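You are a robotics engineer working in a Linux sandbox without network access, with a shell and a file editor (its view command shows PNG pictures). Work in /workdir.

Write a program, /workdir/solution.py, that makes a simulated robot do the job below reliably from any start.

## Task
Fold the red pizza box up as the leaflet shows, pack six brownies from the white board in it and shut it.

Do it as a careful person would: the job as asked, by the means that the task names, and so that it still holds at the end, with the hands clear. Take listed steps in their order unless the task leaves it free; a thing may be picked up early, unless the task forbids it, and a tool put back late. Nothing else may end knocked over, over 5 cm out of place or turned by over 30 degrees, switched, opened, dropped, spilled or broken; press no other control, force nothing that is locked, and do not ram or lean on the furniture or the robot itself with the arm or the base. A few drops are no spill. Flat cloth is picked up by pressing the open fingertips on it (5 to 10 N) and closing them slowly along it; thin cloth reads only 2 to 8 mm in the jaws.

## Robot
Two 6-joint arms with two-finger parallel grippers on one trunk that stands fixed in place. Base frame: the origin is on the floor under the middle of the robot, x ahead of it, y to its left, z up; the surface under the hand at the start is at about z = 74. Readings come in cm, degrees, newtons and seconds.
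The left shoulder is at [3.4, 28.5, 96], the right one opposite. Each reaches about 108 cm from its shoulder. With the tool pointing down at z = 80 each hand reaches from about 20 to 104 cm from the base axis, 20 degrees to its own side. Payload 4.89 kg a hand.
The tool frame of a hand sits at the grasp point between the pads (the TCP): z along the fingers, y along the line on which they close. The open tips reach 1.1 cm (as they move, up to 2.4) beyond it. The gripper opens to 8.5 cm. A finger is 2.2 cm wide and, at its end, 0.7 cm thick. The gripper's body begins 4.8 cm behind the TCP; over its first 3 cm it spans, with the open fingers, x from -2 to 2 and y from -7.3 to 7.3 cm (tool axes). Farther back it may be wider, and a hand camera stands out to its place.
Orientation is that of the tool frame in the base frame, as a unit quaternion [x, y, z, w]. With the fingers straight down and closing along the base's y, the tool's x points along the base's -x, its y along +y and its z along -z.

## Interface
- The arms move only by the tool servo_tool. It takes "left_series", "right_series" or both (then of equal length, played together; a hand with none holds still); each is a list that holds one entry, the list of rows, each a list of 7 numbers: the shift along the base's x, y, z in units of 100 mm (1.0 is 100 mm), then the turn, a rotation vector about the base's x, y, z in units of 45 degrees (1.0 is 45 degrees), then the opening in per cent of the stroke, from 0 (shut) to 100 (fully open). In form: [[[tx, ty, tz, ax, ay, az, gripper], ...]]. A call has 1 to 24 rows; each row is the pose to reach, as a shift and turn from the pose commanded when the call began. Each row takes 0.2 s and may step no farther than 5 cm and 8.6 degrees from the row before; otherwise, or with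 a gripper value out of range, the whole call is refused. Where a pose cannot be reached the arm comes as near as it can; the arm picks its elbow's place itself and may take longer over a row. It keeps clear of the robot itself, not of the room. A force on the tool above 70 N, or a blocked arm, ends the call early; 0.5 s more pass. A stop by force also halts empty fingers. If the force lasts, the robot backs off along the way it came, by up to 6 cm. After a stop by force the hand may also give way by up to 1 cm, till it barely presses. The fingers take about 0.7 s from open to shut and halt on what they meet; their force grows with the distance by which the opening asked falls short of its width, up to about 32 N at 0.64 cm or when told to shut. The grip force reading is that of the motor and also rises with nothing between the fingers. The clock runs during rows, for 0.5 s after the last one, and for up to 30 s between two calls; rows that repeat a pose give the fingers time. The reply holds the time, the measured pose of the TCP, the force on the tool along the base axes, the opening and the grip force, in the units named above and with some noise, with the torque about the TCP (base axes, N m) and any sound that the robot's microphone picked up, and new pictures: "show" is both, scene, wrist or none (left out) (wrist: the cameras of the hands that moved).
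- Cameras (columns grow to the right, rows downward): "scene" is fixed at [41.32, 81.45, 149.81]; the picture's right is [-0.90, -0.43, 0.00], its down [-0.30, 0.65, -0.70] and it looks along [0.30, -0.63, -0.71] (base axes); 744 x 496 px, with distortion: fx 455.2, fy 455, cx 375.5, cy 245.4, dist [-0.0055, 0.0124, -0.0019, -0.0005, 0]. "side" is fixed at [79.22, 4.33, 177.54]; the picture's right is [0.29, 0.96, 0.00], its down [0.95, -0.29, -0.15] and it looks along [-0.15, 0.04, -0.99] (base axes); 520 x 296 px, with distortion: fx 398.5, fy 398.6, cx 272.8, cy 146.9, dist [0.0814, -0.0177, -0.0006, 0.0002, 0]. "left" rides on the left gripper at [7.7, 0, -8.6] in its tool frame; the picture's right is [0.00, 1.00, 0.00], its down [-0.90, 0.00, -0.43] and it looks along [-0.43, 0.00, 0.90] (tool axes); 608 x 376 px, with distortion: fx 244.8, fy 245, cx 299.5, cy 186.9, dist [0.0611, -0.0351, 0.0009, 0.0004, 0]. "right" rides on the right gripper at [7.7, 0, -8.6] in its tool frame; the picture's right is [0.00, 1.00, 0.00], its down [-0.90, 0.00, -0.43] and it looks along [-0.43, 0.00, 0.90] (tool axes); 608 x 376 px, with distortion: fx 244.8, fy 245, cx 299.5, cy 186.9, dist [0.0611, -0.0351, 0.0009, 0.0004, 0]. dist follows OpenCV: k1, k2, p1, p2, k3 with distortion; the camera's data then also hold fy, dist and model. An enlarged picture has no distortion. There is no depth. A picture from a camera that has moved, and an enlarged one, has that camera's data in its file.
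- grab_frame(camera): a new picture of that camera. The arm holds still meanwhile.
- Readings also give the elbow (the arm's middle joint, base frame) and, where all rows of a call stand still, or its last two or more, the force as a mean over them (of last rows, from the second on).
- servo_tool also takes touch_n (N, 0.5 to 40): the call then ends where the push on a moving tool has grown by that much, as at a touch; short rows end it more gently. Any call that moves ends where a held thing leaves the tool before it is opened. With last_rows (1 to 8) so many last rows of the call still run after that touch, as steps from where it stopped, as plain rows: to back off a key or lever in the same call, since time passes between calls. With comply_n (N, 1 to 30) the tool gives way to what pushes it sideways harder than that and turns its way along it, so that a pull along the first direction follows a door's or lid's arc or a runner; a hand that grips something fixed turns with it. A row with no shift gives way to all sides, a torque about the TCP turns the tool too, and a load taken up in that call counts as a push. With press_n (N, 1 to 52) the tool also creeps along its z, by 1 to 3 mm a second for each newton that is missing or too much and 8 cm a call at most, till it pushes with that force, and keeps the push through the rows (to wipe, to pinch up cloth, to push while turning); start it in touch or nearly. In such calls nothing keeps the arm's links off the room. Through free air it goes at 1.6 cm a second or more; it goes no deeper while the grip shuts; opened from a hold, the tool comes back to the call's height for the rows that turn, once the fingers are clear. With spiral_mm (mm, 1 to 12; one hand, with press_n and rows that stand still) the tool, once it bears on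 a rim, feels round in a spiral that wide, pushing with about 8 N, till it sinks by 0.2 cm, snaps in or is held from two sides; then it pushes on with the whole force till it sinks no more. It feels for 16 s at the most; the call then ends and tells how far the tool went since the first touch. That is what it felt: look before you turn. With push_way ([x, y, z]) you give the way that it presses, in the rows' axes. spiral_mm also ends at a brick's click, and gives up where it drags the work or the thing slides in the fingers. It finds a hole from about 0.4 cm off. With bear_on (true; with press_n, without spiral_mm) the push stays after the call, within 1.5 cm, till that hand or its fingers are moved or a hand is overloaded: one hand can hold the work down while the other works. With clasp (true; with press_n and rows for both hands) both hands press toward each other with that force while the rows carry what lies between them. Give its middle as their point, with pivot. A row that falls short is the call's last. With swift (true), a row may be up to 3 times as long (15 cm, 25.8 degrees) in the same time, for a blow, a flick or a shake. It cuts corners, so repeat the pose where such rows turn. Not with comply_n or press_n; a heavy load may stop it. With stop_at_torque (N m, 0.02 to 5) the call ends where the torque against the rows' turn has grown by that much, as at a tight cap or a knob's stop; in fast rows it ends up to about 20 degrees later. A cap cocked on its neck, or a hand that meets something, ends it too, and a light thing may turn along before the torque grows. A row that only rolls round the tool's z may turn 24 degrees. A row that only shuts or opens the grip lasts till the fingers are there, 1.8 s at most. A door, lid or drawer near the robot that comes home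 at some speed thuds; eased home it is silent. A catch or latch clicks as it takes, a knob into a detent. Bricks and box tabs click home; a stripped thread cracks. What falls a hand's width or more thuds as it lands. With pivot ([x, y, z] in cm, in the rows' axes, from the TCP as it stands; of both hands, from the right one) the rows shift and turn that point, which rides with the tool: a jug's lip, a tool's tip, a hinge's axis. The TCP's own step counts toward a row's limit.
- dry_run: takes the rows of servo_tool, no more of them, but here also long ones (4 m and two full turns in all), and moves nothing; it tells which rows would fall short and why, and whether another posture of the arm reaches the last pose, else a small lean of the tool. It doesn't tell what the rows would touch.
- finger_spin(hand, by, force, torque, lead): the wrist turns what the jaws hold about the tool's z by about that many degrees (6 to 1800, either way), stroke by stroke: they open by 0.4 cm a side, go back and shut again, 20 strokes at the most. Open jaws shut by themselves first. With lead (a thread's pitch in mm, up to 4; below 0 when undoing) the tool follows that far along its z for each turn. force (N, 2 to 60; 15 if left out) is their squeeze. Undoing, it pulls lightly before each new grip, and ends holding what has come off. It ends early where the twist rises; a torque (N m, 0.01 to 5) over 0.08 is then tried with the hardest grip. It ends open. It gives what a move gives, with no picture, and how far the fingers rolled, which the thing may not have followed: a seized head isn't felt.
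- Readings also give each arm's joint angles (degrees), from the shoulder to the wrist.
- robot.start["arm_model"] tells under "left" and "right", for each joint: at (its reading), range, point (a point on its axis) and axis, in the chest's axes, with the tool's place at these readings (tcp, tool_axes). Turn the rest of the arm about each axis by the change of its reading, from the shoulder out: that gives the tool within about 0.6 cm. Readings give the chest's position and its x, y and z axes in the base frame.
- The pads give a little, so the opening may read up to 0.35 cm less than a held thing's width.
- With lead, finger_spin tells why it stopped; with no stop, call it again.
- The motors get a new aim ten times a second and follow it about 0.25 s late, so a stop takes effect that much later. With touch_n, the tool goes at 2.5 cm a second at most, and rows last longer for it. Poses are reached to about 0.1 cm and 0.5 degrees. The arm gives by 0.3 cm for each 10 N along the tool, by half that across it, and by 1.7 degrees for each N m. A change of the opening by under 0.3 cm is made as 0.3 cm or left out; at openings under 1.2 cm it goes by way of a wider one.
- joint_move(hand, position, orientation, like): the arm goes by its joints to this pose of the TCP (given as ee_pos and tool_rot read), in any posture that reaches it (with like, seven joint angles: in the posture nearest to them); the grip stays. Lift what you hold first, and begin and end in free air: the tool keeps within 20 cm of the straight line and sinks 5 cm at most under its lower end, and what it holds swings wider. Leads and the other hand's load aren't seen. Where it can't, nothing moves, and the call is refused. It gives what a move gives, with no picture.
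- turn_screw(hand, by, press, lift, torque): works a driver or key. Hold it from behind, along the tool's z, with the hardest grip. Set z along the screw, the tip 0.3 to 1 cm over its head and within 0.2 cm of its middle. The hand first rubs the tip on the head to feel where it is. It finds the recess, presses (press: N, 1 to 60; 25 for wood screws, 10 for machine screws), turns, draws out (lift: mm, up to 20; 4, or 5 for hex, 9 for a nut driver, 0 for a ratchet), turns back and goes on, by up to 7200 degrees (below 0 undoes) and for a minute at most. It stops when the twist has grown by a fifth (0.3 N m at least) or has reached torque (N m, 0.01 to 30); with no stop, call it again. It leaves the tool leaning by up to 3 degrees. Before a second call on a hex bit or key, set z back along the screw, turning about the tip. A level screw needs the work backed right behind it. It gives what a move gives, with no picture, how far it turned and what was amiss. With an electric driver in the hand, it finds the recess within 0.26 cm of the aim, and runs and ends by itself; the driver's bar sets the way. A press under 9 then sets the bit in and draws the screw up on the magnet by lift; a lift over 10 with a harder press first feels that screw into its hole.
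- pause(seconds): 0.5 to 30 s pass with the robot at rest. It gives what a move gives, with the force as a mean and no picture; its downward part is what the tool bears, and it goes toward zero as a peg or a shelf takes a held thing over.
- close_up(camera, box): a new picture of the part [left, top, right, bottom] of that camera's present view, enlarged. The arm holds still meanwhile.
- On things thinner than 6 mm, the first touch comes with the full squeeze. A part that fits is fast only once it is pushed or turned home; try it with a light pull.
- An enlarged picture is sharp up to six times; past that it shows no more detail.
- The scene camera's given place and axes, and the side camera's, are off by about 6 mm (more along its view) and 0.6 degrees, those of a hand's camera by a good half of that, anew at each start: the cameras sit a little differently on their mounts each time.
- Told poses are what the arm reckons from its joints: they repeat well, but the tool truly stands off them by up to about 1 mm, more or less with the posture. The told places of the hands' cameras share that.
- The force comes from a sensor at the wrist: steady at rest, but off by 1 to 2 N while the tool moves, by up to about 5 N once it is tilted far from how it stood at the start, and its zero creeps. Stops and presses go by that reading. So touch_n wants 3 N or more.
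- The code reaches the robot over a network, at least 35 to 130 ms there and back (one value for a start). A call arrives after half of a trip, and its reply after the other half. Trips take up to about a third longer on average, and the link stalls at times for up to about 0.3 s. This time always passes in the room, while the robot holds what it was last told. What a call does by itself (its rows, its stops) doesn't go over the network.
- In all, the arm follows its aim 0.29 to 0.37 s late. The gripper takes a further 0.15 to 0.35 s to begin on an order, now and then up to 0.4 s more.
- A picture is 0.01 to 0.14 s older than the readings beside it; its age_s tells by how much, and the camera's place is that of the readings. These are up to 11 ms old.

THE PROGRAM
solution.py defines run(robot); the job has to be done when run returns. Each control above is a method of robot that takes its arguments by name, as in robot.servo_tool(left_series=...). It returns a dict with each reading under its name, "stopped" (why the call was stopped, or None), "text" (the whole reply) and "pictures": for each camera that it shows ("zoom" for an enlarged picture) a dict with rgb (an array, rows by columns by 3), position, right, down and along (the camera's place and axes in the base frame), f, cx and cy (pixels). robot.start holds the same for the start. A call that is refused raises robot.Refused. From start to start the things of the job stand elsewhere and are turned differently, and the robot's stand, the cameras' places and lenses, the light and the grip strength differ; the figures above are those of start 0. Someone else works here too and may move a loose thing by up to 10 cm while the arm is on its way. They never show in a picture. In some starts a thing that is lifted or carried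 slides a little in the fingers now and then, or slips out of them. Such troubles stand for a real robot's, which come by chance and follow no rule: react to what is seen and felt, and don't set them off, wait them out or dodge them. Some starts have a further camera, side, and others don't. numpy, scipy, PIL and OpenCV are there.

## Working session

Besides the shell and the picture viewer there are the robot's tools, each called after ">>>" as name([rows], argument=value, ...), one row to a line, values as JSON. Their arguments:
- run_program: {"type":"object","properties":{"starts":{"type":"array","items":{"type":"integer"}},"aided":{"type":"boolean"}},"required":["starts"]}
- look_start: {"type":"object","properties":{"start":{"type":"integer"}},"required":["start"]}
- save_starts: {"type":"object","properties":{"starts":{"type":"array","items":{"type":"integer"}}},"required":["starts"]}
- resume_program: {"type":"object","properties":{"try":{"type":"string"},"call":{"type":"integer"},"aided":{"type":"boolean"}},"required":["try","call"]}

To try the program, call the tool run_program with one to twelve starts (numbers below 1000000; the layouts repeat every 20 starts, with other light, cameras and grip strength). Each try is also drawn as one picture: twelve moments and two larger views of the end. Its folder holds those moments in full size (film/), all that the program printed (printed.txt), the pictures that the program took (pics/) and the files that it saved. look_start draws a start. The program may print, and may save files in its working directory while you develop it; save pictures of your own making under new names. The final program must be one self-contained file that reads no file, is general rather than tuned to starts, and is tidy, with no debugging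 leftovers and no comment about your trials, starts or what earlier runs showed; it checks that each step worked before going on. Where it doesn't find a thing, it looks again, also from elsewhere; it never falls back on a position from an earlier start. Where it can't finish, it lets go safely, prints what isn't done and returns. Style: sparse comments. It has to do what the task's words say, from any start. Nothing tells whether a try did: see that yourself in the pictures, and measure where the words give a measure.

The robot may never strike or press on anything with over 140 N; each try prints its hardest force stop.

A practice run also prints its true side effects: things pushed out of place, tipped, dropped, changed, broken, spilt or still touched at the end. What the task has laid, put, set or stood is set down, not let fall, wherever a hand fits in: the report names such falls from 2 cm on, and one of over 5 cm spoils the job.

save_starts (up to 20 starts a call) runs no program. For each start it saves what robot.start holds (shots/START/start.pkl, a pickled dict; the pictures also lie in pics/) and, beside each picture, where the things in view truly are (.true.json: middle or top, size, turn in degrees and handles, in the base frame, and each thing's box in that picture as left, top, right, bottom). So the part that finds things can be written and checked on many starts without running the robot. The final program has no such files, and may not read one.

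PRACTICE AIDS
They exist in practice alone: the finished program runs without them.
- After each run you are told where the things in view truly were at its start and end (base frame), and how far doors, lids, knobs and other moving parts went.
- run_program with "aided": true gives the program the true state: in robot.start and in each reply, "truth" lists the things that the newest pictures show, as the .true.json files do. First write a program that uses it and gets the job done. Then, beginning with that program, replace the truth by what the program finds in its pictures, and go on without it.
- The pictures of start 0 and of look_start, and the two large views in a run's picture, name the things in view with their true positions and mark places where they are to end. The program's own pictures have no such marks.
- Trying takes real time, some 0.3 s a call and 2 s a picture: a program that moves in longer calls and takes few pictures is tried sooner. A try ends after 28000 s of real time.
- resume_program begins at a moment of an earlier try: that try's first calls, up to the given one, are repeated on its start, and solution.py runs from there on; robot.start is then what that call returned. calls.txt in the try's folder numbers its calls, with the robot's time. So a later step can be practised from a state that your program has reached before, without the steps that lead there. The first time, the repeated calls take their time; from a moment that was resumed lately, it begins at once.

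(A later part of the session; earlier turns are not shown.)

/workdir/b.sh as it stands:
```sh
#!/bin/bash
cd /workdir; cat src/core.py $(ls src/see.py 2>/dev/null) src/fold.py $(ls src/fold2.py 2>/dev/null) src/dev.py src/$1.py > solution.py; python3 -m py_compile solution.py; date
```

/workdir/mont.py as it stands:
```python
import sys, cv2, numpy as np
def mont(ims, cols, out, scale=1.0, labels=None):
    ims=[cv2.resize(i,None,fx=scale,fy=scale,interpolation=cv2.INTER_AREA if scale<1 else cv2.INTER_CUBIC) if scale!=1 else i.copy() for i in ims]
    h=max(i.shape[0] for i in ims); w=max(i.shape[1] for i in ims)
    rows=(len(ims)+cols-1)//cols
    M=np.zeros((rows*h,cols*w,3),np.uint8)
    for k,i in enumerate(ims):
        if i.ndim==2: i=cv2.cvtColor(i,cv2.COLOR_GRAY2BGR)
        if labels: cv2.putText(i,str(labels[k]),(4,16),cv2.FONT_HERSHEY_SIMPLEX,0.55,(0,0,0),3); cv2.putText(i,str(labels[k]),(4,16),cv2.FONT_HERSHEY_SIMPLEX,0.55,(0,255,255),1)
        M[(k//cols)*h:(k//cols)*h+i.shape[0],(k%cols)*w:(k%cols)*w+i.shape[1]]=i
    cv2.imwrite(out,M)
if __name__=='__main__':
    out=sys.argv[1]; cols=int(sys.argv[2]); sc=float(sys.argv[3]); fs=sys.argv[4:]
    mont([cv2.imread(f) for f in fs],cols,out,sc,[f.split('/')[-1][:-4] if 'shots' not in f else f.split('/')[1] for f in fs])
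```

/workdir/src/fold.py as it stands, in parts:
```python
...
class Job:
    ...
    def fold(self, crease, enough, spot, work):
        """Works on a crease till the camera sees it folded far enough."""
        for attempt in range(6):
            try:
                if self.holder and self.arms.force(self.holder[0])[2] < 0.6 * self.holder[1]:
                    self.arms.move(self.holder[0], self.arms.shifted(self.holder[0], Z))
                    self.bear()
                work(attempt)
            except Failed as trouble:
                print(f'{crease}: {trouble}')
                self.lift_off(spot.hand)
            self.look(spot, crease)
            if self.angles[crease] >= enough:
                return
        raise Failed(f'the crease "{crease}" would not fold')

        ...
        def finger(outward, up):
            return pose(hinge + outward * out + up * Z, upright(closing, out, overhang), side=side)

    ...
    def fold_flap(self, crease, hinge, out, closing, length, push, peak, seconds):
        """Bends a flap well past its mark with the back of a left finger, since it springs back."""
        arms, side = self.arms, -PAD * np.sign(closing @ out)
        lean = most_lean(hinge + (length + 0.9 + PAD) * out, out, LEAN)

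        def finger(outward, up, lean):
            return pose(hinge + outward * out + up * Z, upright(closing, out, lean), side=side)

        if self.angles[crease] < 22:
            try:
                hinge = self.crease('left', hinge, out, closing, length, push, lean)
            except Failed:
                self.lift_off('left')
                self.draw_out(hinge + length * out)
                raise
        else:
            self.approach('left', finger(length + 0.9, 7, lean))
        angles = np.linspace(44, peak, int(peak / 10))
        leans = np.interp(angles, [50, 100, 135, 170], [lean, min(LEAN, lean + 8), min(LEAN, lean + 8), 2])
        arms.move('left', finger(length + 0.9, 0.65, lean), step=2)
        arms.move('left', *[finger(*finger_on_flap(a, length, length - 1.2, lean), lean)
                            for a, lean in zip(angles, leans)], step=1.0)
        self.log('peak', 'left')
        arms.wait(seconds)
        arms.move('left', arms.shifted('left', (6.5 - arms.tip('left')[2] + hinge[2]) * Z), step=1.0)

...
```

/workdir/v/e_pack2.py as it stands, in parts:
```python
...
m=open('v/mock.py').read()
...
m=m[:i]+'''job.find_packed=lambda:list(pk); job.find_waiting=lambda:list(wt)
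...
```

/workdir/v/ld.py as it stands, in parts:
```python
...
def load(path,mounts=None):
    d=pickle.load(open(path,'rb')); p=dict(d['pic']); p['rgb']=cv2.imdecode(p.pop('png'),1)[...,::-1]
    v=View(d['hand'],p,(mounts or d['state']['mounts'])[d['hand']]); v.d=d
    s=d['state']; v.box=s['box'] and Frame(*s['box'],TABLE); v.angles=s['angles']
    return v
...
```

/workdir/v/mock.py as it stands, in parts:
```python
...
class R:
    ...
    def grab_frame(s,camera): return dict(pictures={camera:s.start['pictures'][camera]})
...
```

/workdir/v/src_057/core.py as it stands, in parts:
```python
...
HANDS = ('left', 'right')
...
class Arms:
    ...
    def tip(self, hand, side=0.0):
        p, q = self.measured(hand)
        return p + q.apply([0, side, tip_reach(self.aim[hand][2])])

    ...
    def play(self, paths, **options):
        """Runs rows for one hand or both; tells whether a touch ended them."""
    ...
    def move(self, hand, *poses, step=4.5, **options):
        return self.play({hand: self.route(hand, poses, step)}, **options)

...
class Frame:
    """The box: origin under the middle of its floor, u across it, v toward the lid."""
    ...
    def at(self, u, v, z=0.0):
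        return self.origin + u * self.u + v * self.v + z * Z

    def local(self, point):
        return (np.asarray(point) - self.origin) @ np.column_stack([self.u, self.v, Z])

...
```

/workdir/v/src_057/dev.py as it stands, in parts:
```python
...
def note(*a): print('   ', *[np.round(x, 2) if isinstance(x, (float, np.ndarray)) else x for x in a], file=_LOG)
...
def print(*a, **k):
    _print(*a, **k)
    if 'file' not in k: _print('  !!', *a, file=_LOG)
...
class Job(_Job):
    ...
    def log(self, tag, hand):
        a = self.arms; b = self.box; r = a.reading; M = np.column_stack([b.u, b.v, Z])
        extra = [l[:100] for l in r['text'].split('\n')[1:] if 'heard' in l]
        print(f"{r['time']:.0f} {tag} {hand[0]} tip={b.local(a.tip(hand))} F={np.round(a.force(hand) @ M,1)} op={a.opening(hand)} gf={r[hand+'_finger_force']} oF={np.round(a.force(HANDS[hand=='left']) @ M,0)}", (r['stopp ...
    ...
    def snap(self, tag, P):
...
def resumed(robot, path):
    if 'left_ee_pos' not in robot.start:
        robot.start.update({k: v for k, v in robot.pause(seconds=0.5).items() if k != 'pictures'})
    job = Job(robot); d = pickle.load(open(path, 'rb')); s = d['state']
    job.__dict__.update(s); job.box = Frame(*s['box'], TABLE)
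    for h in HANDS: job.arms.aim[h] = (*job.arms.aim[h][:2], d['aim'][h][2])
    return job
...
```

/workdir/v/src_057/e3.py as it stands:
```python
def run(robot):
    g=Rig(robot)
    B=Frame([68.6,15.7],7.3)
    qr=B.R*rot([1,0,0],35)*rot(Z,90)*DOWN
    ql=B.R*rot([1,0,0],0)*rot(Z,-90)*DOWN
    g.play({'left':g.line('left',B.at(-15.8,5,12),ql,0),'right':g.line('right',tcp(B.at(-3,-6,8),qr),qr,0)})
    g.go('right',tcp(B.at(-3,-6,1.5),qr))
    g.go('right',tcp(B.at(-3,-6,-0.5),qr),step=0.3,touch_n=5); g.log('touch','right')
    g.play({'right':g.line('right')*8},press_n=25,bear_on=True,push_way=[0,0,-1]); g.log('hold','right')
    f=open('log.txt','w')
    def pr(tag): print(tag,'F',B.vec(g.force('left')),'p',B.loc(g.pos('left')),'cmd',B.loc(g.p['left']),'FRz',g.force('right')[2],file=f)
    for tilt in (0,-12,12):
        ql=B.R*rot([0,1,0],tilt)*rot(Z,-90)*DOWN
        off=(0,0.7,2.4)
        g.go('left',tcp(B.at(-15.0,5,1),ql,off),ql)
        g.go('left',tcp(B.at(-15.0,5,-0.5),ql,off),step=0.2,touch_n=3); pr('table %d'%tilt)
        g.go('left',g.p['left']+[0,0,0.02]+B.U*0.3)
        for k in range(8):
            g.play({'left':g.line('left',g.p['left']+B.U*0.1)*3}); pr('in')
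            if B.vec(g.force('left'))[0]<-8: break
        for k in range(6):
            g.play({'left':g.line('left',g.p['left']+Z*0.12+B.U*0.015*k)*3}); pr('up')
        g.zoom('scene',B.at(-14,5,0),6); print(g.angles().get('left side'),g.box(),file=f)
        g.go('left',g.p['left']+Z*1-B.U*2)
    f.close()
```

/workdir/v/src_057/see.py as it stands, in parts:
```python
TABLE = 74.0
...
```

```bash
cd /workdir && python3 - <<'E'
s=open('src/fold.py').read()
old="""        arms.move('left', finger(length + 0.9, 0.65, lean), step=2)
"""
new="""        arms.move('left', finger(length + 0.9, 0.65, min(lean, 0)), step=2)  # upright, the knuckles take least room
"""
assert s.count(old)==1
s=s.replace(old,new)
old="""        for attempt in range(6):
            try:
                if self.holder"""
assert s.count(old)==1
print([l for l in s.split('\n') if 'attempt' in l])
open('src/fold.py','w').write(s)
E
./b.sh p1
```

```text
['        for attempt in range(6):', '                work(attempt)', '        def work(attempt):', '            for a in (-28, *np.linspace(0, peak + 4 * attempt, 11)):', '        def work(attempt):', "            self.fold_flap('flap', hinge, self.box.v, self.box.v, FLAP, 20, 178 + 2 * attempt, 5)"]
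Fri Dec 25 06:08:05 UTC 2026
```

>>> run_program(starts=[118,500018,178], aided=true)

```text
start 118: the program ran to its end; ended at 263 s after 154 calls; force stops 1, the hardest at 72 N; side effects: none; picture: runs/060_start118/film.png
truly, at the start (base frame, cm): red pizza box middle [48.3, 31.7, 74.1], turned -7.0 degrees; brownie middle [46.2, -1.1, 76.2], turned -178.0 degrees; red pizza box inside top [48.3, 31.9, 74.3], turned -7.0 degrees; brownie middle [47.9, -17.0, 76.2], turned -179.0 degrees; brownie middle [47.1, -9.1, 76.2], turned -169.0 degrees; brownie middle [39.1, -9.9, 76.2], turned -172.0 degrees; brownie middle [38.3, -2.0, 76.2], turned -171.0 degrees; brownie middle [40.0, -17.9, 76.2], turned -176.0 degrees; skinning box left clip middle [57.3, -32.5, 74.6], turned to 0.0 degrees (shut 0.0, open 90.0); tea towel middle [75.5, -17.1, 76.0], its own corners [[76.9, -31.7, 74.1], [81.7, -18.0, 74.1], [70.2, -5.9, 74.1], [70.5, -16.1, 76.4]], 21% lying open; leaflet middle [74.7, 23.6, 87.3], turned -90.0 degrees; skinning box front clip middle [47.0, -25.1, 74.6], turned to 0.0 degrees (shut 0.0, open 90.0); red pizza box right side middle [60.3, 30.3, 74.1], turned to 0.0 degrees (shut 90.0, open 0.0); skinning box lid middle [47.0, -32.5, 75.7], turned -180.0 degrees; red pizza box right front ear middle [58.8, 17.7, 74.1], turned to -0.0 degrees (shut 90.0, open 0.0); skinning box back clip middle [47.0, -39.9, 74.6], turned to 0.0 degrees (shut 0.0, open 90.0)
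truly, at the end (base frame, cm): red pizza box middle [47.7, 30.6, 74.2], turned -5.0 degrees; brownie middle [46.2, -1.1, 76.2], turned -178.0 degrees; red pizza box inside top [47.7, 30.8, 74.3], turned -5.0 degrees; brownie middle [47.9, -17.0, 76.2], turned -179.0 degrees; brownie middle [47.1, -9.1, 76.2], turned -169.0 degrees; brownie middle [39.1, -9.9, 76.2], turned -172.0 degrees; brownie middle [38.3, -2.0, 76.2], turned -171.0 degrees; brownie middle [40.0, -17.9, 76.2], turned -176.0 degrees; red pizza box wall top middle [46.8, 20.8, 78.9], turned to 92.5 degrees (shut 90.0, open 0.0); red pizza box left front ear middle [40.1, 21.4, 76.6], turned to 89.6 degrees (shut 90.0, open 0.0); red pizza box front wall middle [46.8, 20.5, 76.6], turned to 89.4 degrees (shut 90.0, open 0.0); red pizza box inner wall middle [46.8, 21.2, 76.6], turned to 86.6 degrees (shut 90.0, open 0.0); red pizza box right side middle [57.3, 29.8, 76.6], turned to 89.7 degrees (shut 90.0, open 0.0); red pizza box right back ear middle [55.5, 39.8, 76.6], turned to 90.7 degrees (shut 90.0, open 0.0); red pizza box left side middle [38.1, 31.5, 76.6], turned to 89.7 degrees (shut 90.0, open 0.0); red pizza box left back ear middle [41.7, 41.0, 76.6], turned to 90.2 degrees (shut 90.0, open 0.0)
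truly, parts that move: skinning box left clip turns from 0 (shut) to 90 (open) degrees: 0 at the start, 0 to 0 on the way, 0 at the end; skinning box front clip turns from 0 (shut) to 90 (open) degrees: 0 at the start, 0 to 0 on the way, 0 at the end; red pizza box right side turns from 90 (shut) to 0 (open) degrees: 0 at the start, 0 to 130.3 on the way, 89.7 at the end; red pizza box right front ear turns from 90 (shut) to 0 (open) degrees: -0 at the start, -0 to 137.1 on the way, 89.6 at the end; skinning box back clip turns from 0 (shut) to 90 (open) degrees: 0 at the start, 0 to 0 on the way, 0 at the end; red pizza box front wall turns from 90 (shut) to 0 (open) degrees: -0 at the start, -0 to 93.3 on the way, 89.4 at the end; red pizza box right back ear turns from 90 (shut) to 0 (open) degrees: 0 at the start, 0 to 159.4 on the way, 90.7 at the end; red pizza box left side turns from 90 (shut) to 0 (open) degrees: 0 at the start, 0 to 131.3 on the way, 89.7 at the end
inner wall: stopped in row 7 (left hand): the force on the tool passed its limit at 72 N (the readings are from after the stop); the commanded pose is now the measured one

start 500018: the program ran to its end; ended at 237 s after 131 calls; force stops 0; side effects: none; picture: runs/060_start500018/film.png
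truly, at the start (base frame, cm): red pizza box middle [48.3, 31.7, 74.1], turned -7.0 degrees; brownie middle [46.2, -1.1, 76.2], turned -178.0 degrees; red pizza box inside top [48.3, 31.9, 74.3], turned -7.0 degrees; brownie middle [47.9, -17.0, 76.2], turned -179.0 degrees; brownie middle [47.1, -9.1, 76.2], turned -169.0 degrees; brownie middle [39.1, -9.9, 76.2], turned -172.0 degrees; brownie middle [38.3, -2.0, 76.2], turned -171.0 degrees; brownie middle [40.0, -17.9, 76.2], turned -176.0 degrees; tea towel middle [75.5, -17.1, 76.0], its own corners [[76.9, -31.7, 74.1], [81.7, -18.0, 74.1], [70.2, -5.9, 74.1], [70.5, -16.1, 76.4]], 21% lying open; leaflet middle [74.7, 23.6, 87.3], turned -90.0 degrees; skinning box left clip middle [57.3, -32.5, 74.6], turned to 0.0 degrees (shut 0.0, open 90.0); red pizza box right side middle [60.3, 30.3, 74.1], turned to 0.0 degrees (shut 90.0, open 0.0); red pizza box right front ear middle [58.8, 17.7, 74.1], turned to -0.0 degrees (shut 90.0, open 0.0); red pizza box front wall middle [46.8, 19.2, 74.1], turned to -0.0 degrees (shut 90.0, open 0.0); red pizza box right back ear middle [61.7, 42.8, 74.1], turned to 0.0 degrees (shut 90.0, open 0.0); skinning box front clip middle [47.0, -25.1, 74.6], turned to 0.0 degrees (shut 0.0, open 90.0)
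truly, at the end (base frame, cm): red pizza box middle [46.4, 28.8, 74.2], turned 1.0 degrees; brownie middle [46.2, -1.1, 76.2], turned -178.0 degrees; red pizza box inside top [46.4, 29.0, 74.3], turned 1.0 degrees; brownie middle [47.9, -17.0, 76.2], turned -179.0 degrees; brownie middle [47.1, -9.1, 76.2], turned -169.0 degrees; brownie middle [39.1, -9.9, 76.2], turned -172.0 degrees; brownie middle [38.3, -2.0, 76.2], turned -171.0 degrees; brownie middle [40.0, -17.9, 76.2], turned -176.0 degrees; red pizza box wall top middle [46.5, 19.0, 78.9], turned to 92.7 degrees (shut 90.0, open 0.0); red pizza box left front ear middle [39.8, 18.9, 76.6], turned to 89.6 degrees (shut 90.0, open 0.0); red pizza box front wall middle [46.5, 18.6, 76.6], turned to 89.4 degrees (shut 90.0, open 0.0); red pizza box inner wall middle [46.5, 19.3, 76.6], turned to 86.4 degrees (shut 90.0, open 0.0); red pizza box right side middle [56.1, 28.9, 76.6], turned to 89.7 degrees (shut 90.0, open 0.0); red pizza box right back ear middle [53.3, 38.6, 76.6], turned to 91.7 degrees (shut 90.0, open 0.0); red pizza box left side middle [36.8, 28.7, 76.6], turned to 89.7 degrees (shut 90.0, open 0.0); red pizza box left back ear middle [39.3, 38.5, 76.6], turned to 90.8 degrees (shut 90.0, open 0.0)
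truly, parts that move: skinning box left clip turns from 0 (shut) to 90 (open) degrees: 0 at the start, 0 to 0 on the way, 0 at the end; red pizza box right side turns from 90 (shut) to 0 (open) degrees: 0 at the start, 0 to 131.4 on the way, 89.7 at the end; red pizza box right front ear turns from 90 (shut) to 0 (open) degrees: -0 at the start, -0 to 136.8 on the way, 89.6 at the end; red pizza box front wall turns from 90 (shut) to 0 (open) degrees: -0 at the start, -0.1 to 91.8 on the way, 89.4 at the end; red pizza box right back ear turns from 90 (shut) to 0 (open) degrees: 0 at the start, 0 to 160.6 on the way, 91.7 at the end; skinning box front clip turns from 0 (shut) to 90 (open) degrees: 0 at the start, 0 to 0 on the way, 0 at the end; red pizza box wall top turns from 90 (shut) to 0 (open) degrees: -0 at the start, -2 to 94.4 on the way, 92.7 at the end; red pizza box left side turns from 90 (shut) to 0 (open) degrees: 0 at the start, 0 to 131.5 on the way, 89.7 at the end

start 178: the program ran to its end; ended at 238 s after 132 calls; force stops 0; side effects: none; picture: runs/060_start178/film.png
truly, at the start (base frame, cm): red pizza box middle [48.3, 31.7, 74.1], turned -7.0 degrees; brownie middle [46.2, -1.1, 76.2], turned -178.0 degrees; red pizza box inside top [48.3, 31.9, 74.3], turned -7.0 degrees; brownie middle [47.9, -17.0, 76.2], turned -179.0 degrees; brownie middle [47.1, -9.1, 76.2], turned -169.0 degrees; brownie middle [39.1, -9.9, 76.2], turned -172.0 degrees; brownie middle [38.3, -2.0, 76.2], turned -171.0 degrees; brownie middle [40.0, -17.9, 76.2], turned -176.0 degrees; leaflet middle [74.7, 23.6, 87.3], turned -90.0 degrees; white board middle [43.1, -9.5, 74.5], turned 6.0 degrees; skinning box front clip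 middle [47.0, -25.1, 74.6], turned to 0.0 degrees (shut 0.0, open 90.0); skinning box left clip middle [57.3, -32.5, 74.6], turned to 0.0 degrees (shut 0.0, open 90.0); red pizza box right side middle [60.3, 30.3, 74.1], turned to 0.0 degrees (shut 90.0, open 0.0); skinning box lid middle [47.0, -32.5, 75.7], turned -180.0 degrees; tea towel middle [75.5, -17.1, 76.0], its own corners [[76.9, -31.7, 74.1], [81.7, -18.0, 74.1], [70.2, -5.9, 74.1], [70.5, -16.1, 76.4]], 21% lying open; red pizza box right back ear middle [61.7, 42.8, 74.1], turned to 0.0 degrees (shut 90.0, open 0.0)
truly, at the end (base frame, cm): red pizza box middle [46.6, 29.0, 74.2], turned -1.0 degrees; brownie middle [46.2, -1.1, 76.2], turned -178.0 degrees; red pizza box inside top [46.6, 29.2, 74.3], turned -1.0 degrees; brownie middle [47.9, -17.0, 76.2], turned -179.0 degrees; brownie middle [47.1, -9.1, 76.2], turned -169.0 degrees; brownie middle [39.1, -9.9, 76.2], turned -172.0 degrees; brownie middle [38.3, -2.0, 76.2], turned -171.0 degrees; brownie middle [40.0, -17.9, 76.2], turned -176.0 degrees; red pizza box wall top middle [46.5, 19.2, 78.9], turned to 92.5 degrees (shut 90.0, open 0.0); red pizza box left front ear middle [39.7, 19.3, 76.6], turned to 89.6 degrees (shut 90.0, open 0.0); red pizza box front wall middle [46.5, 18.8, 76.6], turned to 89.4 degrees (shut 90.0, open 0.0); red pizza box inner wall middle [46.5, 19.5, 76.6], turned to 86.6 degrees (shut 90.0, open 0.0); red pizza box right side middle [56.3, 28.9, 76.6], turned to 89.7 degrees (shut 90.0, open 0.0); red pizza box right back ear middle [53.7, 38.7, 76.6], turned to 91.4 degrees (shut 90.0, open 0.0); red pizza box left side middle [36.9, 29.1, 76.6], turned to 89.7 degrees (shut 90.0, open 0.0); red pizza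 box left back ear middle [39.8, 38.9, 76.6], turned to 90.5 degrees (shut 90.0, open 0.0)
truly, parts that move: skinning box front clip turns from 0 (shut) to 90 (open) degrees: 0 at the start, 0 to 0 on the way, 0 at the end; skinning box left clip turns from 0 (shut) to 90 (open) degrees: 0 at the start, 0 to 0 on the way, 0 at the end; red pizza box right side turns from 90 (shut) to 0 (open) degrees: 0 at the start, 0 to 130.8 on the way, 89.7 at the end; red pizza box right back ear turns from 90 (shut) to 0 (open) degrees: 0 at the start, 0 to 160.2 on the way, 91.4 at the end; second window handle turns from 0 (shut) to 90 (open) degrees: 0 at the start, 0 to 0 on the way, 0 at the end; red pizza box right front ear turns from 90 (shut) to 0 (open) degrees: -0 at the start, -0 to 138.6 on the way, 89.6 at the end; red pizza box front wall turns from 90 (shut) to 0 (open) degrees: -0 at the start, -0.1 to 92.6 on the way, 89.4 at the end; red pizza box left side turns from 90 (shut) to 0 (open) degrees: 0 at the start, 0 to 132.3 on the way, 89.7 at the end
```

```bash
cd /workdir && cp solution.py v/dev060.py; cp v/solution_057.py solution.py; grep -h "fold_flap:875" runs/060_start*/log.txt | cut -c1-100; grep -B9 -A19 "passed its limit" runs/060_start118/log.txt | head -30 | cut -c1-170; echo; for s in 500018 178; do grep "T .*roll_inner" runs/060_start$s/log.txt | sed -n 1,5p| cut -c1-140; done; python3 mont.py v/m.png 2 0.85 runs/060_start118/s01_stop.jpg runs/060_start118/stop*_scene.jpg runs/060_start118/stop*_left.jpg runs/060_start118/stop*_right.jpg
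```

```text
      T 39.3 fold_flap:875 n=2 ['l'] l p=[-15.5   1.    3.2] F=[ 1. -0.  1.] r p=[ 0.1 -4.8  2.8] F=
      T 88.5 fold_flap:875 n=2 ['l'] l p=[15.6  1.   3.2] F=[-0.  1.  0.] r p=[-0.1 -4.8  2.8] F=[-3
      T 37.8 fold_flap:875 n=2 ['l'] l p=[-15.5   1.    3.2] F=[0. 0. 1.] r p=[ 0.2 -4.8  2.8] F=[ 1
      T 88.5 fold_flap:875 n=2 ['l'] l p=[15.6  1.   3.2] F=[ 0.  1. -0.] r p=[-0.1 -4.7  2.8] F=[-3
      T 38.4 fold_flap:875 n=2 ['l'] l p=[-15.6   1.    3.2] F=[-0. -0.  0.] r p=[ 0.2 -4.8  2.8] F=
      T 89.9 fold_flap:875 n=2 ['l'] l p=[15.5  1.   3.1] F=[-0. -1.  1.] r p=[-0.1 -4.9  2.8] F=[-4
      T 193.4 approach:700 n=13 ['r'] l p=[-0.4  7.4  2.7] F=[-1.  3. 36.] r p=[ -3.5 -19.1   9.4] F=[0. 0. 1.] 
      T 196.3 roll_inner_wall:1014 n=11 ['r'] l p=[-0.4  7.4  2.7] F=[-0.  4. 35.] r p=[-3.5 -9.1  8.9] F=[-1.  0. 12.] 
196 roll r tip=[-3.46 -7.91  6.87] F=[-1.4  0.1 12. ] op=0.0 gf=23.7 oF=[-0.  4. 35.] 
      T 197.8 lift_off:744 n=2 ['l'] l p=[-0.6  7.1  5. ] F=[-0. -0. -1.] r p=[-3.4 -9.   8.9] F=[-0. -1.  5.] stopped in row 2 (left hand): the held thing left the tool;
      T 198.7 lift_off:744 n=1 ['l'] l p=[-0.4  7.2  5.2] F=[ 0.  0. -0.] r p=[-3.4 -9.   8.9] F=[-0. -0.  4.] 
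      T 200.7 approach:700 n=6 ['l'] l p=[ 4.9 -5.3 10.6] F=[-1.  2.  3.] r p=[-3.4 -9.1  9. ] F=[-0. -1.  5.] 
      T 201.6 roll_inner_wall:1018 n=1 ['l'] l p=[ 5.1 -5.1  8.8] F=[-2.  4. 18.] r p=[-3.5 -9.   8.8] F=[1. 0. 2.] 
202 taken l tip=[ 5.1  -6.31  6.7 ] F=[-2.5  4.3 17.7] op=0.0 gf=23.5 oF=[1. 0. 2.] 
      T 206.5 roll_inner_wall:1021 n=17 ['r'] l p=[ 5.  -5.3  8.3] F=[1. 1. 4.] r p=[-5.2 -7.   3.9] F=[ 1. -0.  0.] 
      T 208.5 roll_inner_wall:1023 n=7 ['l'] l p=[ 5.5 -5.8  7.6] F=[-0.  3.  6.] r p=[-5.1 -7.1  3.8] F=[ 1. -2.  1.] stopped in row 7 (left hand): the force on the tool
time: 208.5
left_ee_pos: [51.92, 23.5, 81.64]
left_tool_rot: [0.681, 0.685, -0.176, 0.19]
left_force: [-0.2, 2.6, 6.0]
left_torque: [-0.09, -0.01, 0.0]
left_opening: 0.0
left_finger_force: 23.8
left_joint angles: [-9.0, 17.8, 0.0, 130.0, 144.0, 60.2, -99.7]
left_elbow: [18.99, 43.31, 136.51]
right_ee_pos: [41.3, 22.13, 77.81]
right_tool_rot: [-0.004, 0.995, 0.001, 0.104]
right_force: [1.5, -1.6, 1.4]
right_torque: [-0.07, 0.17, -0.02]
right_opening: 8.12
right_finger_force: 1.9
right_joint angles: [53.8, 45.1, 0.0, 86.1, 138.5, 99.6, 52.7]
right_elbow: [23.2, -17.3, 126.01]
left joints allow a turn about the tool's z of: [70.0, -270.0]
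chest position: [0.01, -0.01, 96.0]
chest axes: [[1.0, -0.0002, 0.0], [0.0002, 1.0, 0.0001], [0.0, -0.0001, 1.0]]

      T 199.4 roll_inner_wall:1014 n=11 ['r'] l p=[-0.2  7.3  2.8] F=[ 0.  3. 35.] r p=[-3.5 -9.   9.1] F=[-3.  1. 15.] 
      T 204.6 roll_inner_wall:1018 n=1 ['l'] l p=[ 5.1 -5.1  9.1] F=[-4.  5. 28.] r p=[-3.5 -9.   9. ] F=[ 0. -0.  2.] 
      T 208.7 roll_inner_wall:1021 n=17 ['r'] l p=[ 5.1 -5.3  8.2] F=[1. 2. 5.] r p=[-5.3 -7.   3.8] F=[-2. -2.  1.] 
      T 210.9 roll_inner_wall:1023 n=7 ['l'] l p=[ 5.1 -6.9  5.3] F=[ 0.  6. 12.] r p=[-5.2 -7.   3.8] F=[-3. -2.  1.] 
      T 215.9 roll_inner_wall:1029 n=17 ['r'] l p=[ 5.  -7.2  4.9] F=[0. 1. 1.] r p=[-5.4 -9.6  5.5] F=[-2.  0. 17.] 
      T 198.0 roll_inner_wall:1014 n=11 ['r'] l p=[-0.3  7.4  2.7] F=[-1.  2. 37.] r p=[-3.5 -9.   9.1] F=[-1.  1. 16.] 
      T 203.3 roll_inner_wall:1018 n=1 ['l'] l p=[ 5.1 -5.1  9.1] F=[-5.  6. 25.] r p=[-3.5 -8.9  9. ] F=[-0.  0.  0.] 
      T 207.5 roll_inner_wall:1021 n=17 ['r'] l p=[ 5.1 -5.3  8.2] F=[-1.  2.  2.] r p=[-5.3 -7.   3.6] F=[-0. -2.  0.] 
      T 209.6 roll_inner_wall:1023 n=7 ['l'] l p=[ 5.2 -6.8  5.4] F=[ 1.  8. 12.] r p=[-5.3 -7.   3.7] F=[-1. -4.  0.] 
      T 213.7 roll_inner_wall:1029 n=17 ['r'] l p=[ 5.  -7.1  5. ] F=[ 0. -0. -0.] r p=[-5.4 -9.7  5.4] F=[-1. -0. 21.] 
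```

View /workdir/v/m.png

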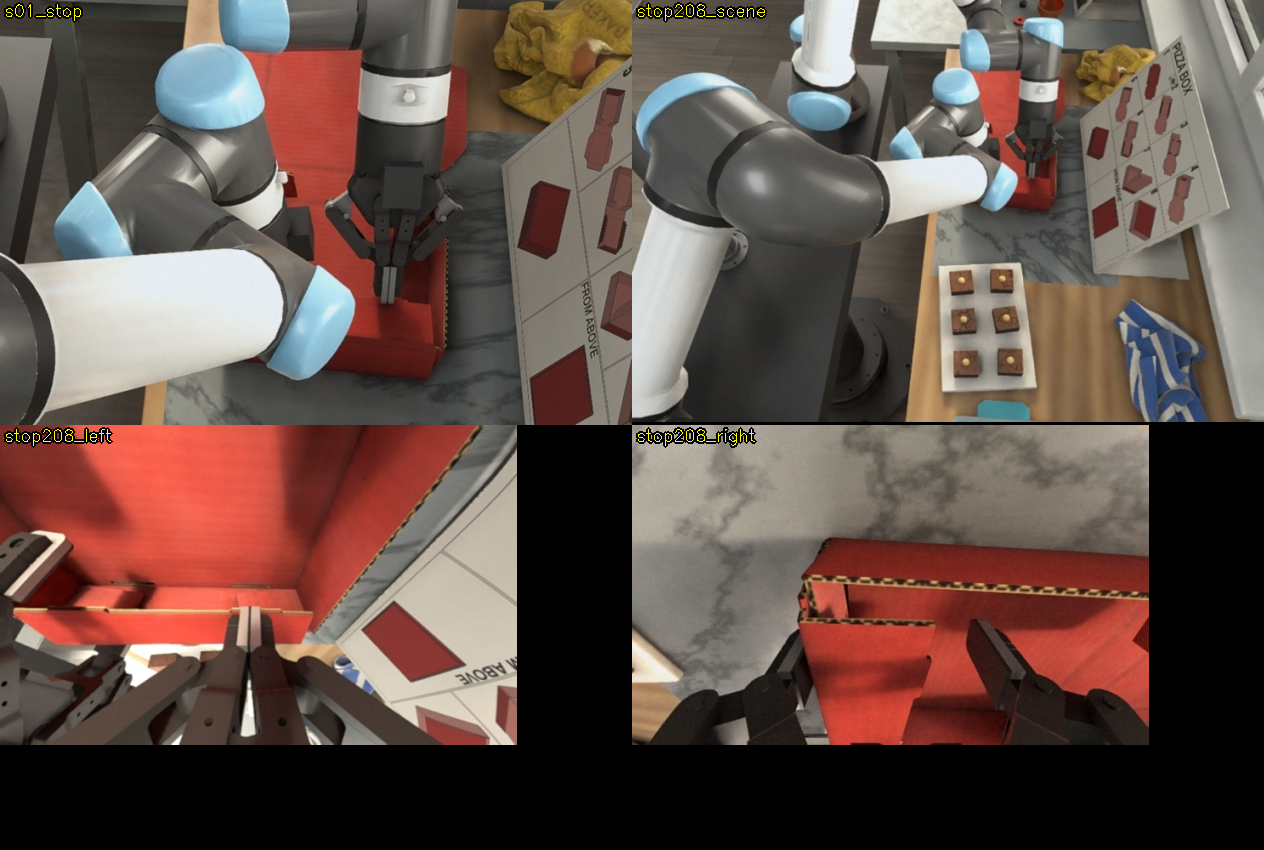

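```bash
cd /workdir && grep -n -E " (19[0-9]|20[0-9])\.[0-9] s" runs/060_start118/calls.txt | cut -d: -f2 | tr '\n' ';'; grep "look#" runs/060_start118/log.txt | awk '$1<200' | tail -3; ls runs/060_start118/*.pkl | tail -12 | xargs -n1 basename | tr '\n' ' '; python3 - <<'E'
import pickle,numpy as np
d=pickle.load(open('/workdir/runs/060_start118/stop208.pkl','rb'))
print(np.round(d['k']['left_series'][0],3)); print(d['aim'])
E
```

```text
112 193.4 s servo_tool;113 196.3 s servo_tool;114 197.8 s servo_tool;115 198.7 s servo_tool;116 200.7 s servo_tool;117 201.6 s servo_tool;118 206.5 s servo_tool;119 208.5 s servo_tool;120 208.6 s grab_frame;121 208.7 s grab_frame;122 208.8 s grab_frame;123 208.9 s close_up;161 look#22 r [46.38 29.11] 0.4 q=134/143=0.94 d=0.06 err=[0.08 0.11] 0.4 NFE=74/75
177 look#23 r [46.38 29.39] 0.6 q=128/138=0.93 d=0.08 err=[-0.02  0.09] -0.4 inner=26/nan
190 look#24 r [46.38 29.28] 0.5 q=111/131=0.85 d=0.08 err=[-0.02 -0.02] 0.5 front=45/46 inner=35/28
view016.pkl view017.pkl view018.pkl view019.pkl view020.pkl view021.pkl view022.pkl view023.pkl view024.pkl view025.pkl view026.pkl view027.pkl [[ 0.    -0.011 -0.089  0.     0.     0.     0.   ]
 [ 0.    -0.034 -0.158 -0.     0.     0.     0.   ]
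 [ 0.001 -0.067 -0.22  -0.     0.     0.     0.   ]
 [ 0.001 -0.099 -0.258 -0.     0.     0.     0.   ]
 [ 0.001 -0.125 -0.281 -0.     0.     0.     0.   ]
 [ 0.001 -0.152 -0.3   -0.     0.     0.     0.   ]
 [ 0.001 -0.178 -0.315 -0.     0.     0.     0.   ]]
{'left': (array([51.42346717, 23.97416851, 82.10650722]), array([ 0.6802287 ,  0.6857854 , -0.18226673,  0.18375564]), 0.0), 'right': (array([41.17545826, 22.284419  , 77.77986903]), array([-4.04550401e-03,  9.94513667e-01,  4.25199605e-04,  1.04527598e-01]), 8)}
```

```bash
cd /workdir && cp src/p1.py src/tap.py && cat > src/p1.py <<'E'
def main(robot):
    job = resumed(robot, '/workdir/runs/060_start118/view024.pkl'); a = job.arms
    job.box = Frame(46.38, 29.28, 0.5, TABLE); job.half = 12; job.holder = None
    d = pickle.load(open('/workdir/runs/060_start118/stop208.pkl', 'rb'))
    for h in HANDS: a.aim[h] = (d['aim'][h][0], Rotation.from_quat(d['aim'][h][1]), d['aim'][h][2])
    a.unsure = set()
    p, q, o = a.aim['left']
    for k, row in enumerate(d['k']['left_series'][0]):
        try:
            a.play({'left': [(p + 10 * np.array(row[:3]), q, o)]})
        except Failed as e:
            print(e); break
        job.log(f'row{k}', 'left'); note(a.reading['left_torque'], a.reading['right_torque'], job.box.local(a.tip('right')))
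        if k in (0, 2, 4, 6):
            job.snap(f'row{k}', job.box.at(0, -8, 4))
            cv2.imwrite(f'l{k}.jpg', robot.grab_frame(camera='left')['pictures']['left']['rgb'][..., ::-1])
E
./b.sh p1
```

```text
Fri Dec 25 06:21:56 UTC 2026
```

>>> resume_program(try="060_start118", call=118, aided=true)

```text
start 118: the program ran to its end; ended at 214 s after 16 calls; force stops 0; side effects: cake box front is still touched; cake box inner is still touched; picture: runs/061_start118/film.png
truly, at the start (base frame, cm): red pizza box middle [48.3, 31.7, 74.1], turned -7.0 degrees; brownie middle [46.2, -1.1, 76.2], turned -178.0 degrees; red pizza box inside top [48.3, 31.9, 74.3], turned -7.0 degrees; brownie middle [47.9, -17.0, 76.2], turned -179.0 degrees; brownie middle [47.1, -9.1, 76.2], turned -169.0 degrees; brownie middle [39.1, -9.9, 76.2], turned -172.0 degrees; brownie middle [38.3, -2.0, 76.2], turned -171.0 degrees; brownie middle [40.0, -17.9, 76.2], turned -176.0 degrees; skinning box left clip middle [57.3, -32.5, 74.6], turned to 0.0 degrees (shut 0.0, open 90.0); tea towel middle [75.5, -17.1, 76.0], its own corners [[76.9, -31.7, 74.1], [81.7, -18.0, 74.1], [70.2, -5.9, 74.1], [70.5, -16.1, 76.4]], 21% lying open; leaflet middle [74.7, 23.6, 87.3], turned -90.0 degrees; skinning box front clip middle [47.0, -25.1, 74.6], turned to 0.0 degrees (shut 0.0, open 90.0); red pizza box right side middle [60.3, 30.3, 74.1], turned to 0.0 degrees (shut 90.0, open 0.0); skinning box lid middle [47.0, -32.5, 75.7], turned -180.0 degrees; red pizza box right front ear middle [58.8, 17.7, 74.1], turned to -0.0 degrees (shut 90.0, open 0.0); skinning box back clip middle [47.0, -39.9, 74.6], turned to 0.0 degrees (shut 0.0, open 90.0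)
truly, at the end (base frame, cm): red pizza box middle [47.4, 28.1, 74.1], turned -6.0 degrees; brownie middle [46.2, -1.1, 76.2], turned -178.0 degrees; red pizza box inside top [47.4, 28.2, 74.3], turned -6.0 degrees; brownie middle [47.9, -17.0, 76.2], turned -179.0 degrees; brownie middle [47.1, -9.1, 76.2], turned -169.0 degrees; brownie middle [39.1, -9.9, 76.2], turned -172.0 degrees; brownie middle [38.3, -2.0, 76.2], turned -171.0 degrees; brownie middle [40.0, -17.9, 76.2], turned -176.0 degrees; red pizza box left front ear middle [39.4, 19.0, 76.9], turned to 89.6 degrees (shut 90.0, open 0.0); red pizza box inner wall middle [46.6, 20.0, 78.2], turned to 114.0 degrees (shut 90.0, open 0.0); red pizza box right front ear middle [53.4, 17.6, 76.9], turned to 89.6 degrees (shut 90.0, open 0.0); red pizza box wall top middle [46.4, 18.0, 79.3], turned to 13.1 degrees (shut 90.0, open 0.0); red pizza box front wall middle [46.4, 17.9, 76.6], turned to 89.6 degrees (shut 90.0, open 0.0); red pizza box left side middle [37.5, 29.1, 76.6], turned to 83.3 degrees (shut 90.0, open 0.0); red pizza box right side middle [57.3, 27.1, 76.5], turned to 83.3 degrees (shut 90.0, open 0.0); red pizza box right back ear middle [55.6, 37.1, 76.8], turned to 91.0 degrees (shut 90.0, open 0.0)
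truly, parts that move: skinning box left clip turns from 0 (shut) to 90 (open) degrees: 0 at the start, 0 to 0 on the way, 0 at the end; skinning box front clip turns from 0 (shut) to 90 (open) degrees: 0 at the start, 0 to 0 on the way, 0 at the end; red pizza box right side turns from 90 (shut) to 0 (open) degrees: 0 at the start, 0 to 130.3 on the way, 83.3 at the end; red pizza box right front ear turns from 90 (shut) to 0 (open) degrees: -0 at the start, -0 to 137.1 on the way, 89.6 at the end; skinning box back clip turns from 0 (shut) to 90 (open) degrees: 0 at the start, 0 to 0 on the way, 0 at the end; red pizza box front wall turns from 90 (shut) to 0 (open) degrees: -0 at the start, -0 to 93.3 on the way, 89.6 at the end; red pizza box right back ear turns from 90 (shut) to 0 (open) degrees: 0 at the start, 0 to 159.4 on the way, 91 at the end; red pizza box left side turns from 90 (shut) to 0 (open) degrees: 0 at the start, 0 to 131.3 on the way, 83.3 at the end
```

```bash
cd /workdir && cp v/solution_057.py solution.py; cut -c1-170 runs/061_start118/log.txt; grep -A45 "^time: 208.5" runs/060_start118/log.txt | grep -E "stop:|look#" | head -3 | cut -c1-170; python3 mont.py v/m.png 4 0.6 runs/061_start118/s0*.jpg runs/061_start118/l?.jpg
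```

```text
207 row0 l tip=[ 5.09 -6.45  5.78] F=[-2.   3.5 16.9] op=0.0 gf=24.1 oF=[2. 0. 0.] 
    [-0.02, 0.02, -0.03] [-0.01, 0.23, -0.02] [-5.   -6.96  2.66]
    [1] row0: NFE=103 inner=82 top=9 front=93 FFE=103 NW=79 FW=79 FBE=91 ([46.7, 28.4, 74.1], -1.0, 0)
209 row1 l tip=[ 5.09 -6.5   5.54] F=[-5.8 10.  28.4] op=0.0 gf=23.7 oF=[2. 0. 0.] 
    [0.02, 0.08, -0.04] [-0.01, 0.21, -0.02] [-5.01 -6.96  2.66]
210 row2 l tip=[ 5.13 -6.63  5.29] F=[-8.3 16.1 40.5] op=0.0 gf=23.9 oF=[ 2. -2.  0.] 
    [0.16, 0.2, -0.07] [0.01, 0.2, -0.01] [-5.01 -7.    2.66]
    [2] row2: NFE=102 inner=88 top=8 front=92 FFE=102 NW=80 FW=80 FBE=91 ([46.8, 28.3, 74.1], -1.0, 0)
211 row3 l tip=[ 5.23 -6.93  4.93] F=[-4.4 15.5 39.9] op=0.0 gf=23.9 oF=[ 2. -3.  0.] 
    [0.1, 0.11, -0.09] [0.0, 0.19, -0.02] [-5.   -7.03  2.64]
212 row4 l tip=[ 5.27 -7.24  4.65] F=[-0.9 14.8 37. ] op=0.0 gf=23.4 oF=[ 1. -4.  1.] 
    [0.05, 0.06, -0.12] [-0.06, 0.17, -0.08] [-5.01 -7.06  2.63]
    [3] row4: NFE=100 inner=98 FFE=100 top=7 front=92 NW=83 FW=83 FBE=91 ([47.1, 28.1, 74.1], -3.0, 0)
213 row5 l tip=[ 5.03 -7.9   3.37] F=[0.6 5.8 9.1] op=0.0 gf=23.7 oF=[-0. -2.  0.] 
    [-0.17, 0.0, -0.03] [-0.04, 0.21, -0.13] [-5.   -7.01  2.62]
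214 row6 l tip=[ 5.04 -8.17  3.25] F=[0.3 6.  9.3] op=0.0 gf=23.7 oF=[ 0. -2.  1.] 
    [-0.17, -0.02, -0.01] [-0.04, 0.2, -0.11] [-5.   -7.    2.63]
    [4] row6: NFE=90 inner=114 FFE=90 top=13 front=90 NW=83 FW=83 FBE=91 ([47.4, 28.1, 74.1], -6.0, 0)
    [1] stop: NFE=96 inner=85 top=8 front=92 FFE=98 NW=79 FW=79 FBE=91 ([47.3, 28.0, 74.1], -3.0, 0)
213 look#25 r [47.64 30.68] -5.1 q=111/149=0.74 d=0.09 err=[0.04 0.08] -0.1 front=51/53 top=14/2 inner=35/46 FBE=98/91
216 look#26 r [47.59 30.66] -5.1 q=142/163=0.87 d=0.07 err=[-0.01  0.06] -0.1 top=14/2 inner=35/46
```

View /workdir/v/m.png

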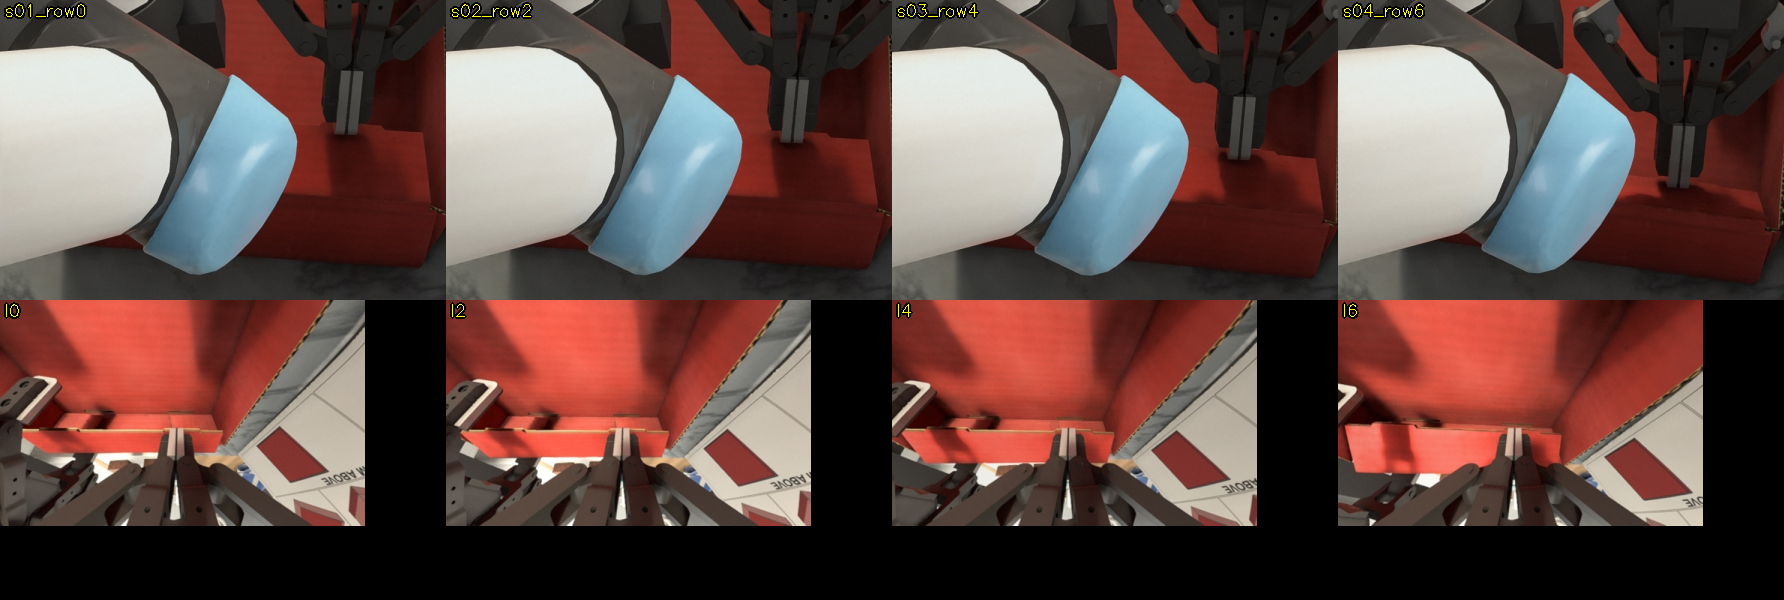

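```bash
cd /workdir && python3 - <<'E'
import glob,cv2,json
from mont import mont
ps=sorted(glob.glob('runs/058_start157/pics/*_right.png'))
ps=ps[-51:]
print([p.split('/')[-1][:3] for p in ps])
mont([cv2.imread(p) for p in ps[:24]],6,'v/m.png',0.42,[p.split('/')[-1][:3] for p in ps])
E
```

```text
['257', '261', '263', '265', '267', '273', '275', '277', '279', '283', '285', '287', '289', '295', '297', '299', '301', '305', '307', '309', '311', '317', '319', '321', '323', '327', '329', '331', '333', '339', '341', '343', '345', '349', '351', '353', '355', '361', '363', '365', '367', '371', '373', '375', '377', '383', '385', '387', '389', '393', '395']
```

View /workdir/v/m.png

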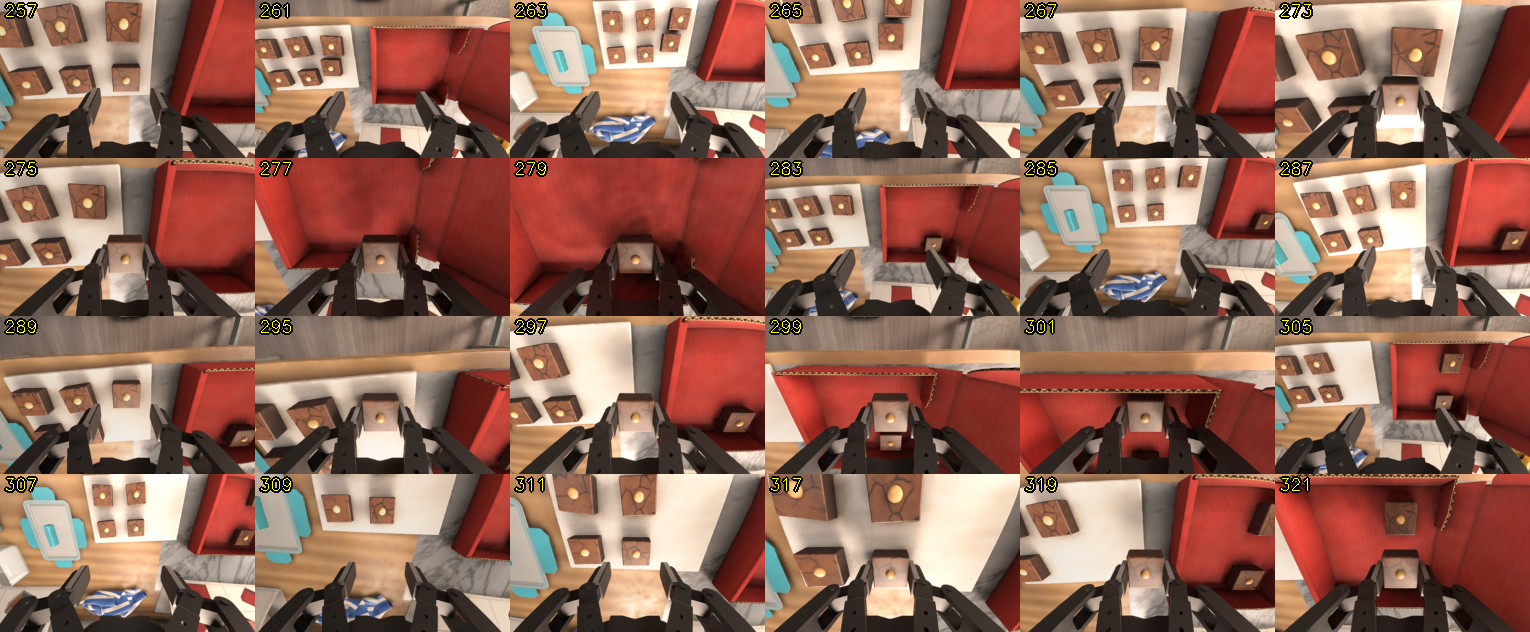

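```bash
cd /workdir && python3 - <<'E'
s=open('src/fold.py').read()
old="""        for attempt in range(6):
            try:
                if self.holder"""
assert s.count(old)==1
s=s.replace(old,old.replace('range(6)','range(8)'))
open('src/fold.py','w').write(s)
E
./b.sh m0; timeout 500 python3 v/mock.py | tail -1; python3 final.py; awk 'length>120' solution.py; cp -r src v/src_062; cp solution.py v/solution_062.py; diff v/solution_057.py solution.py
```

```text
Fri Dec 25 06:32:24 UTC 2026
stand_back 567 294
1406 lines; over 125: []
773c773
<         for attempt in range(6):
---
>         for attempt in range(8):
860c860
<         arms.move('left', finger(length + 0.9, 0.65, lean), step=2)
---
>         arms.move('left', finger(length + 0.9, 0.65, min(lean, 0)), step=2)  # upright, the knuckles take least room
```

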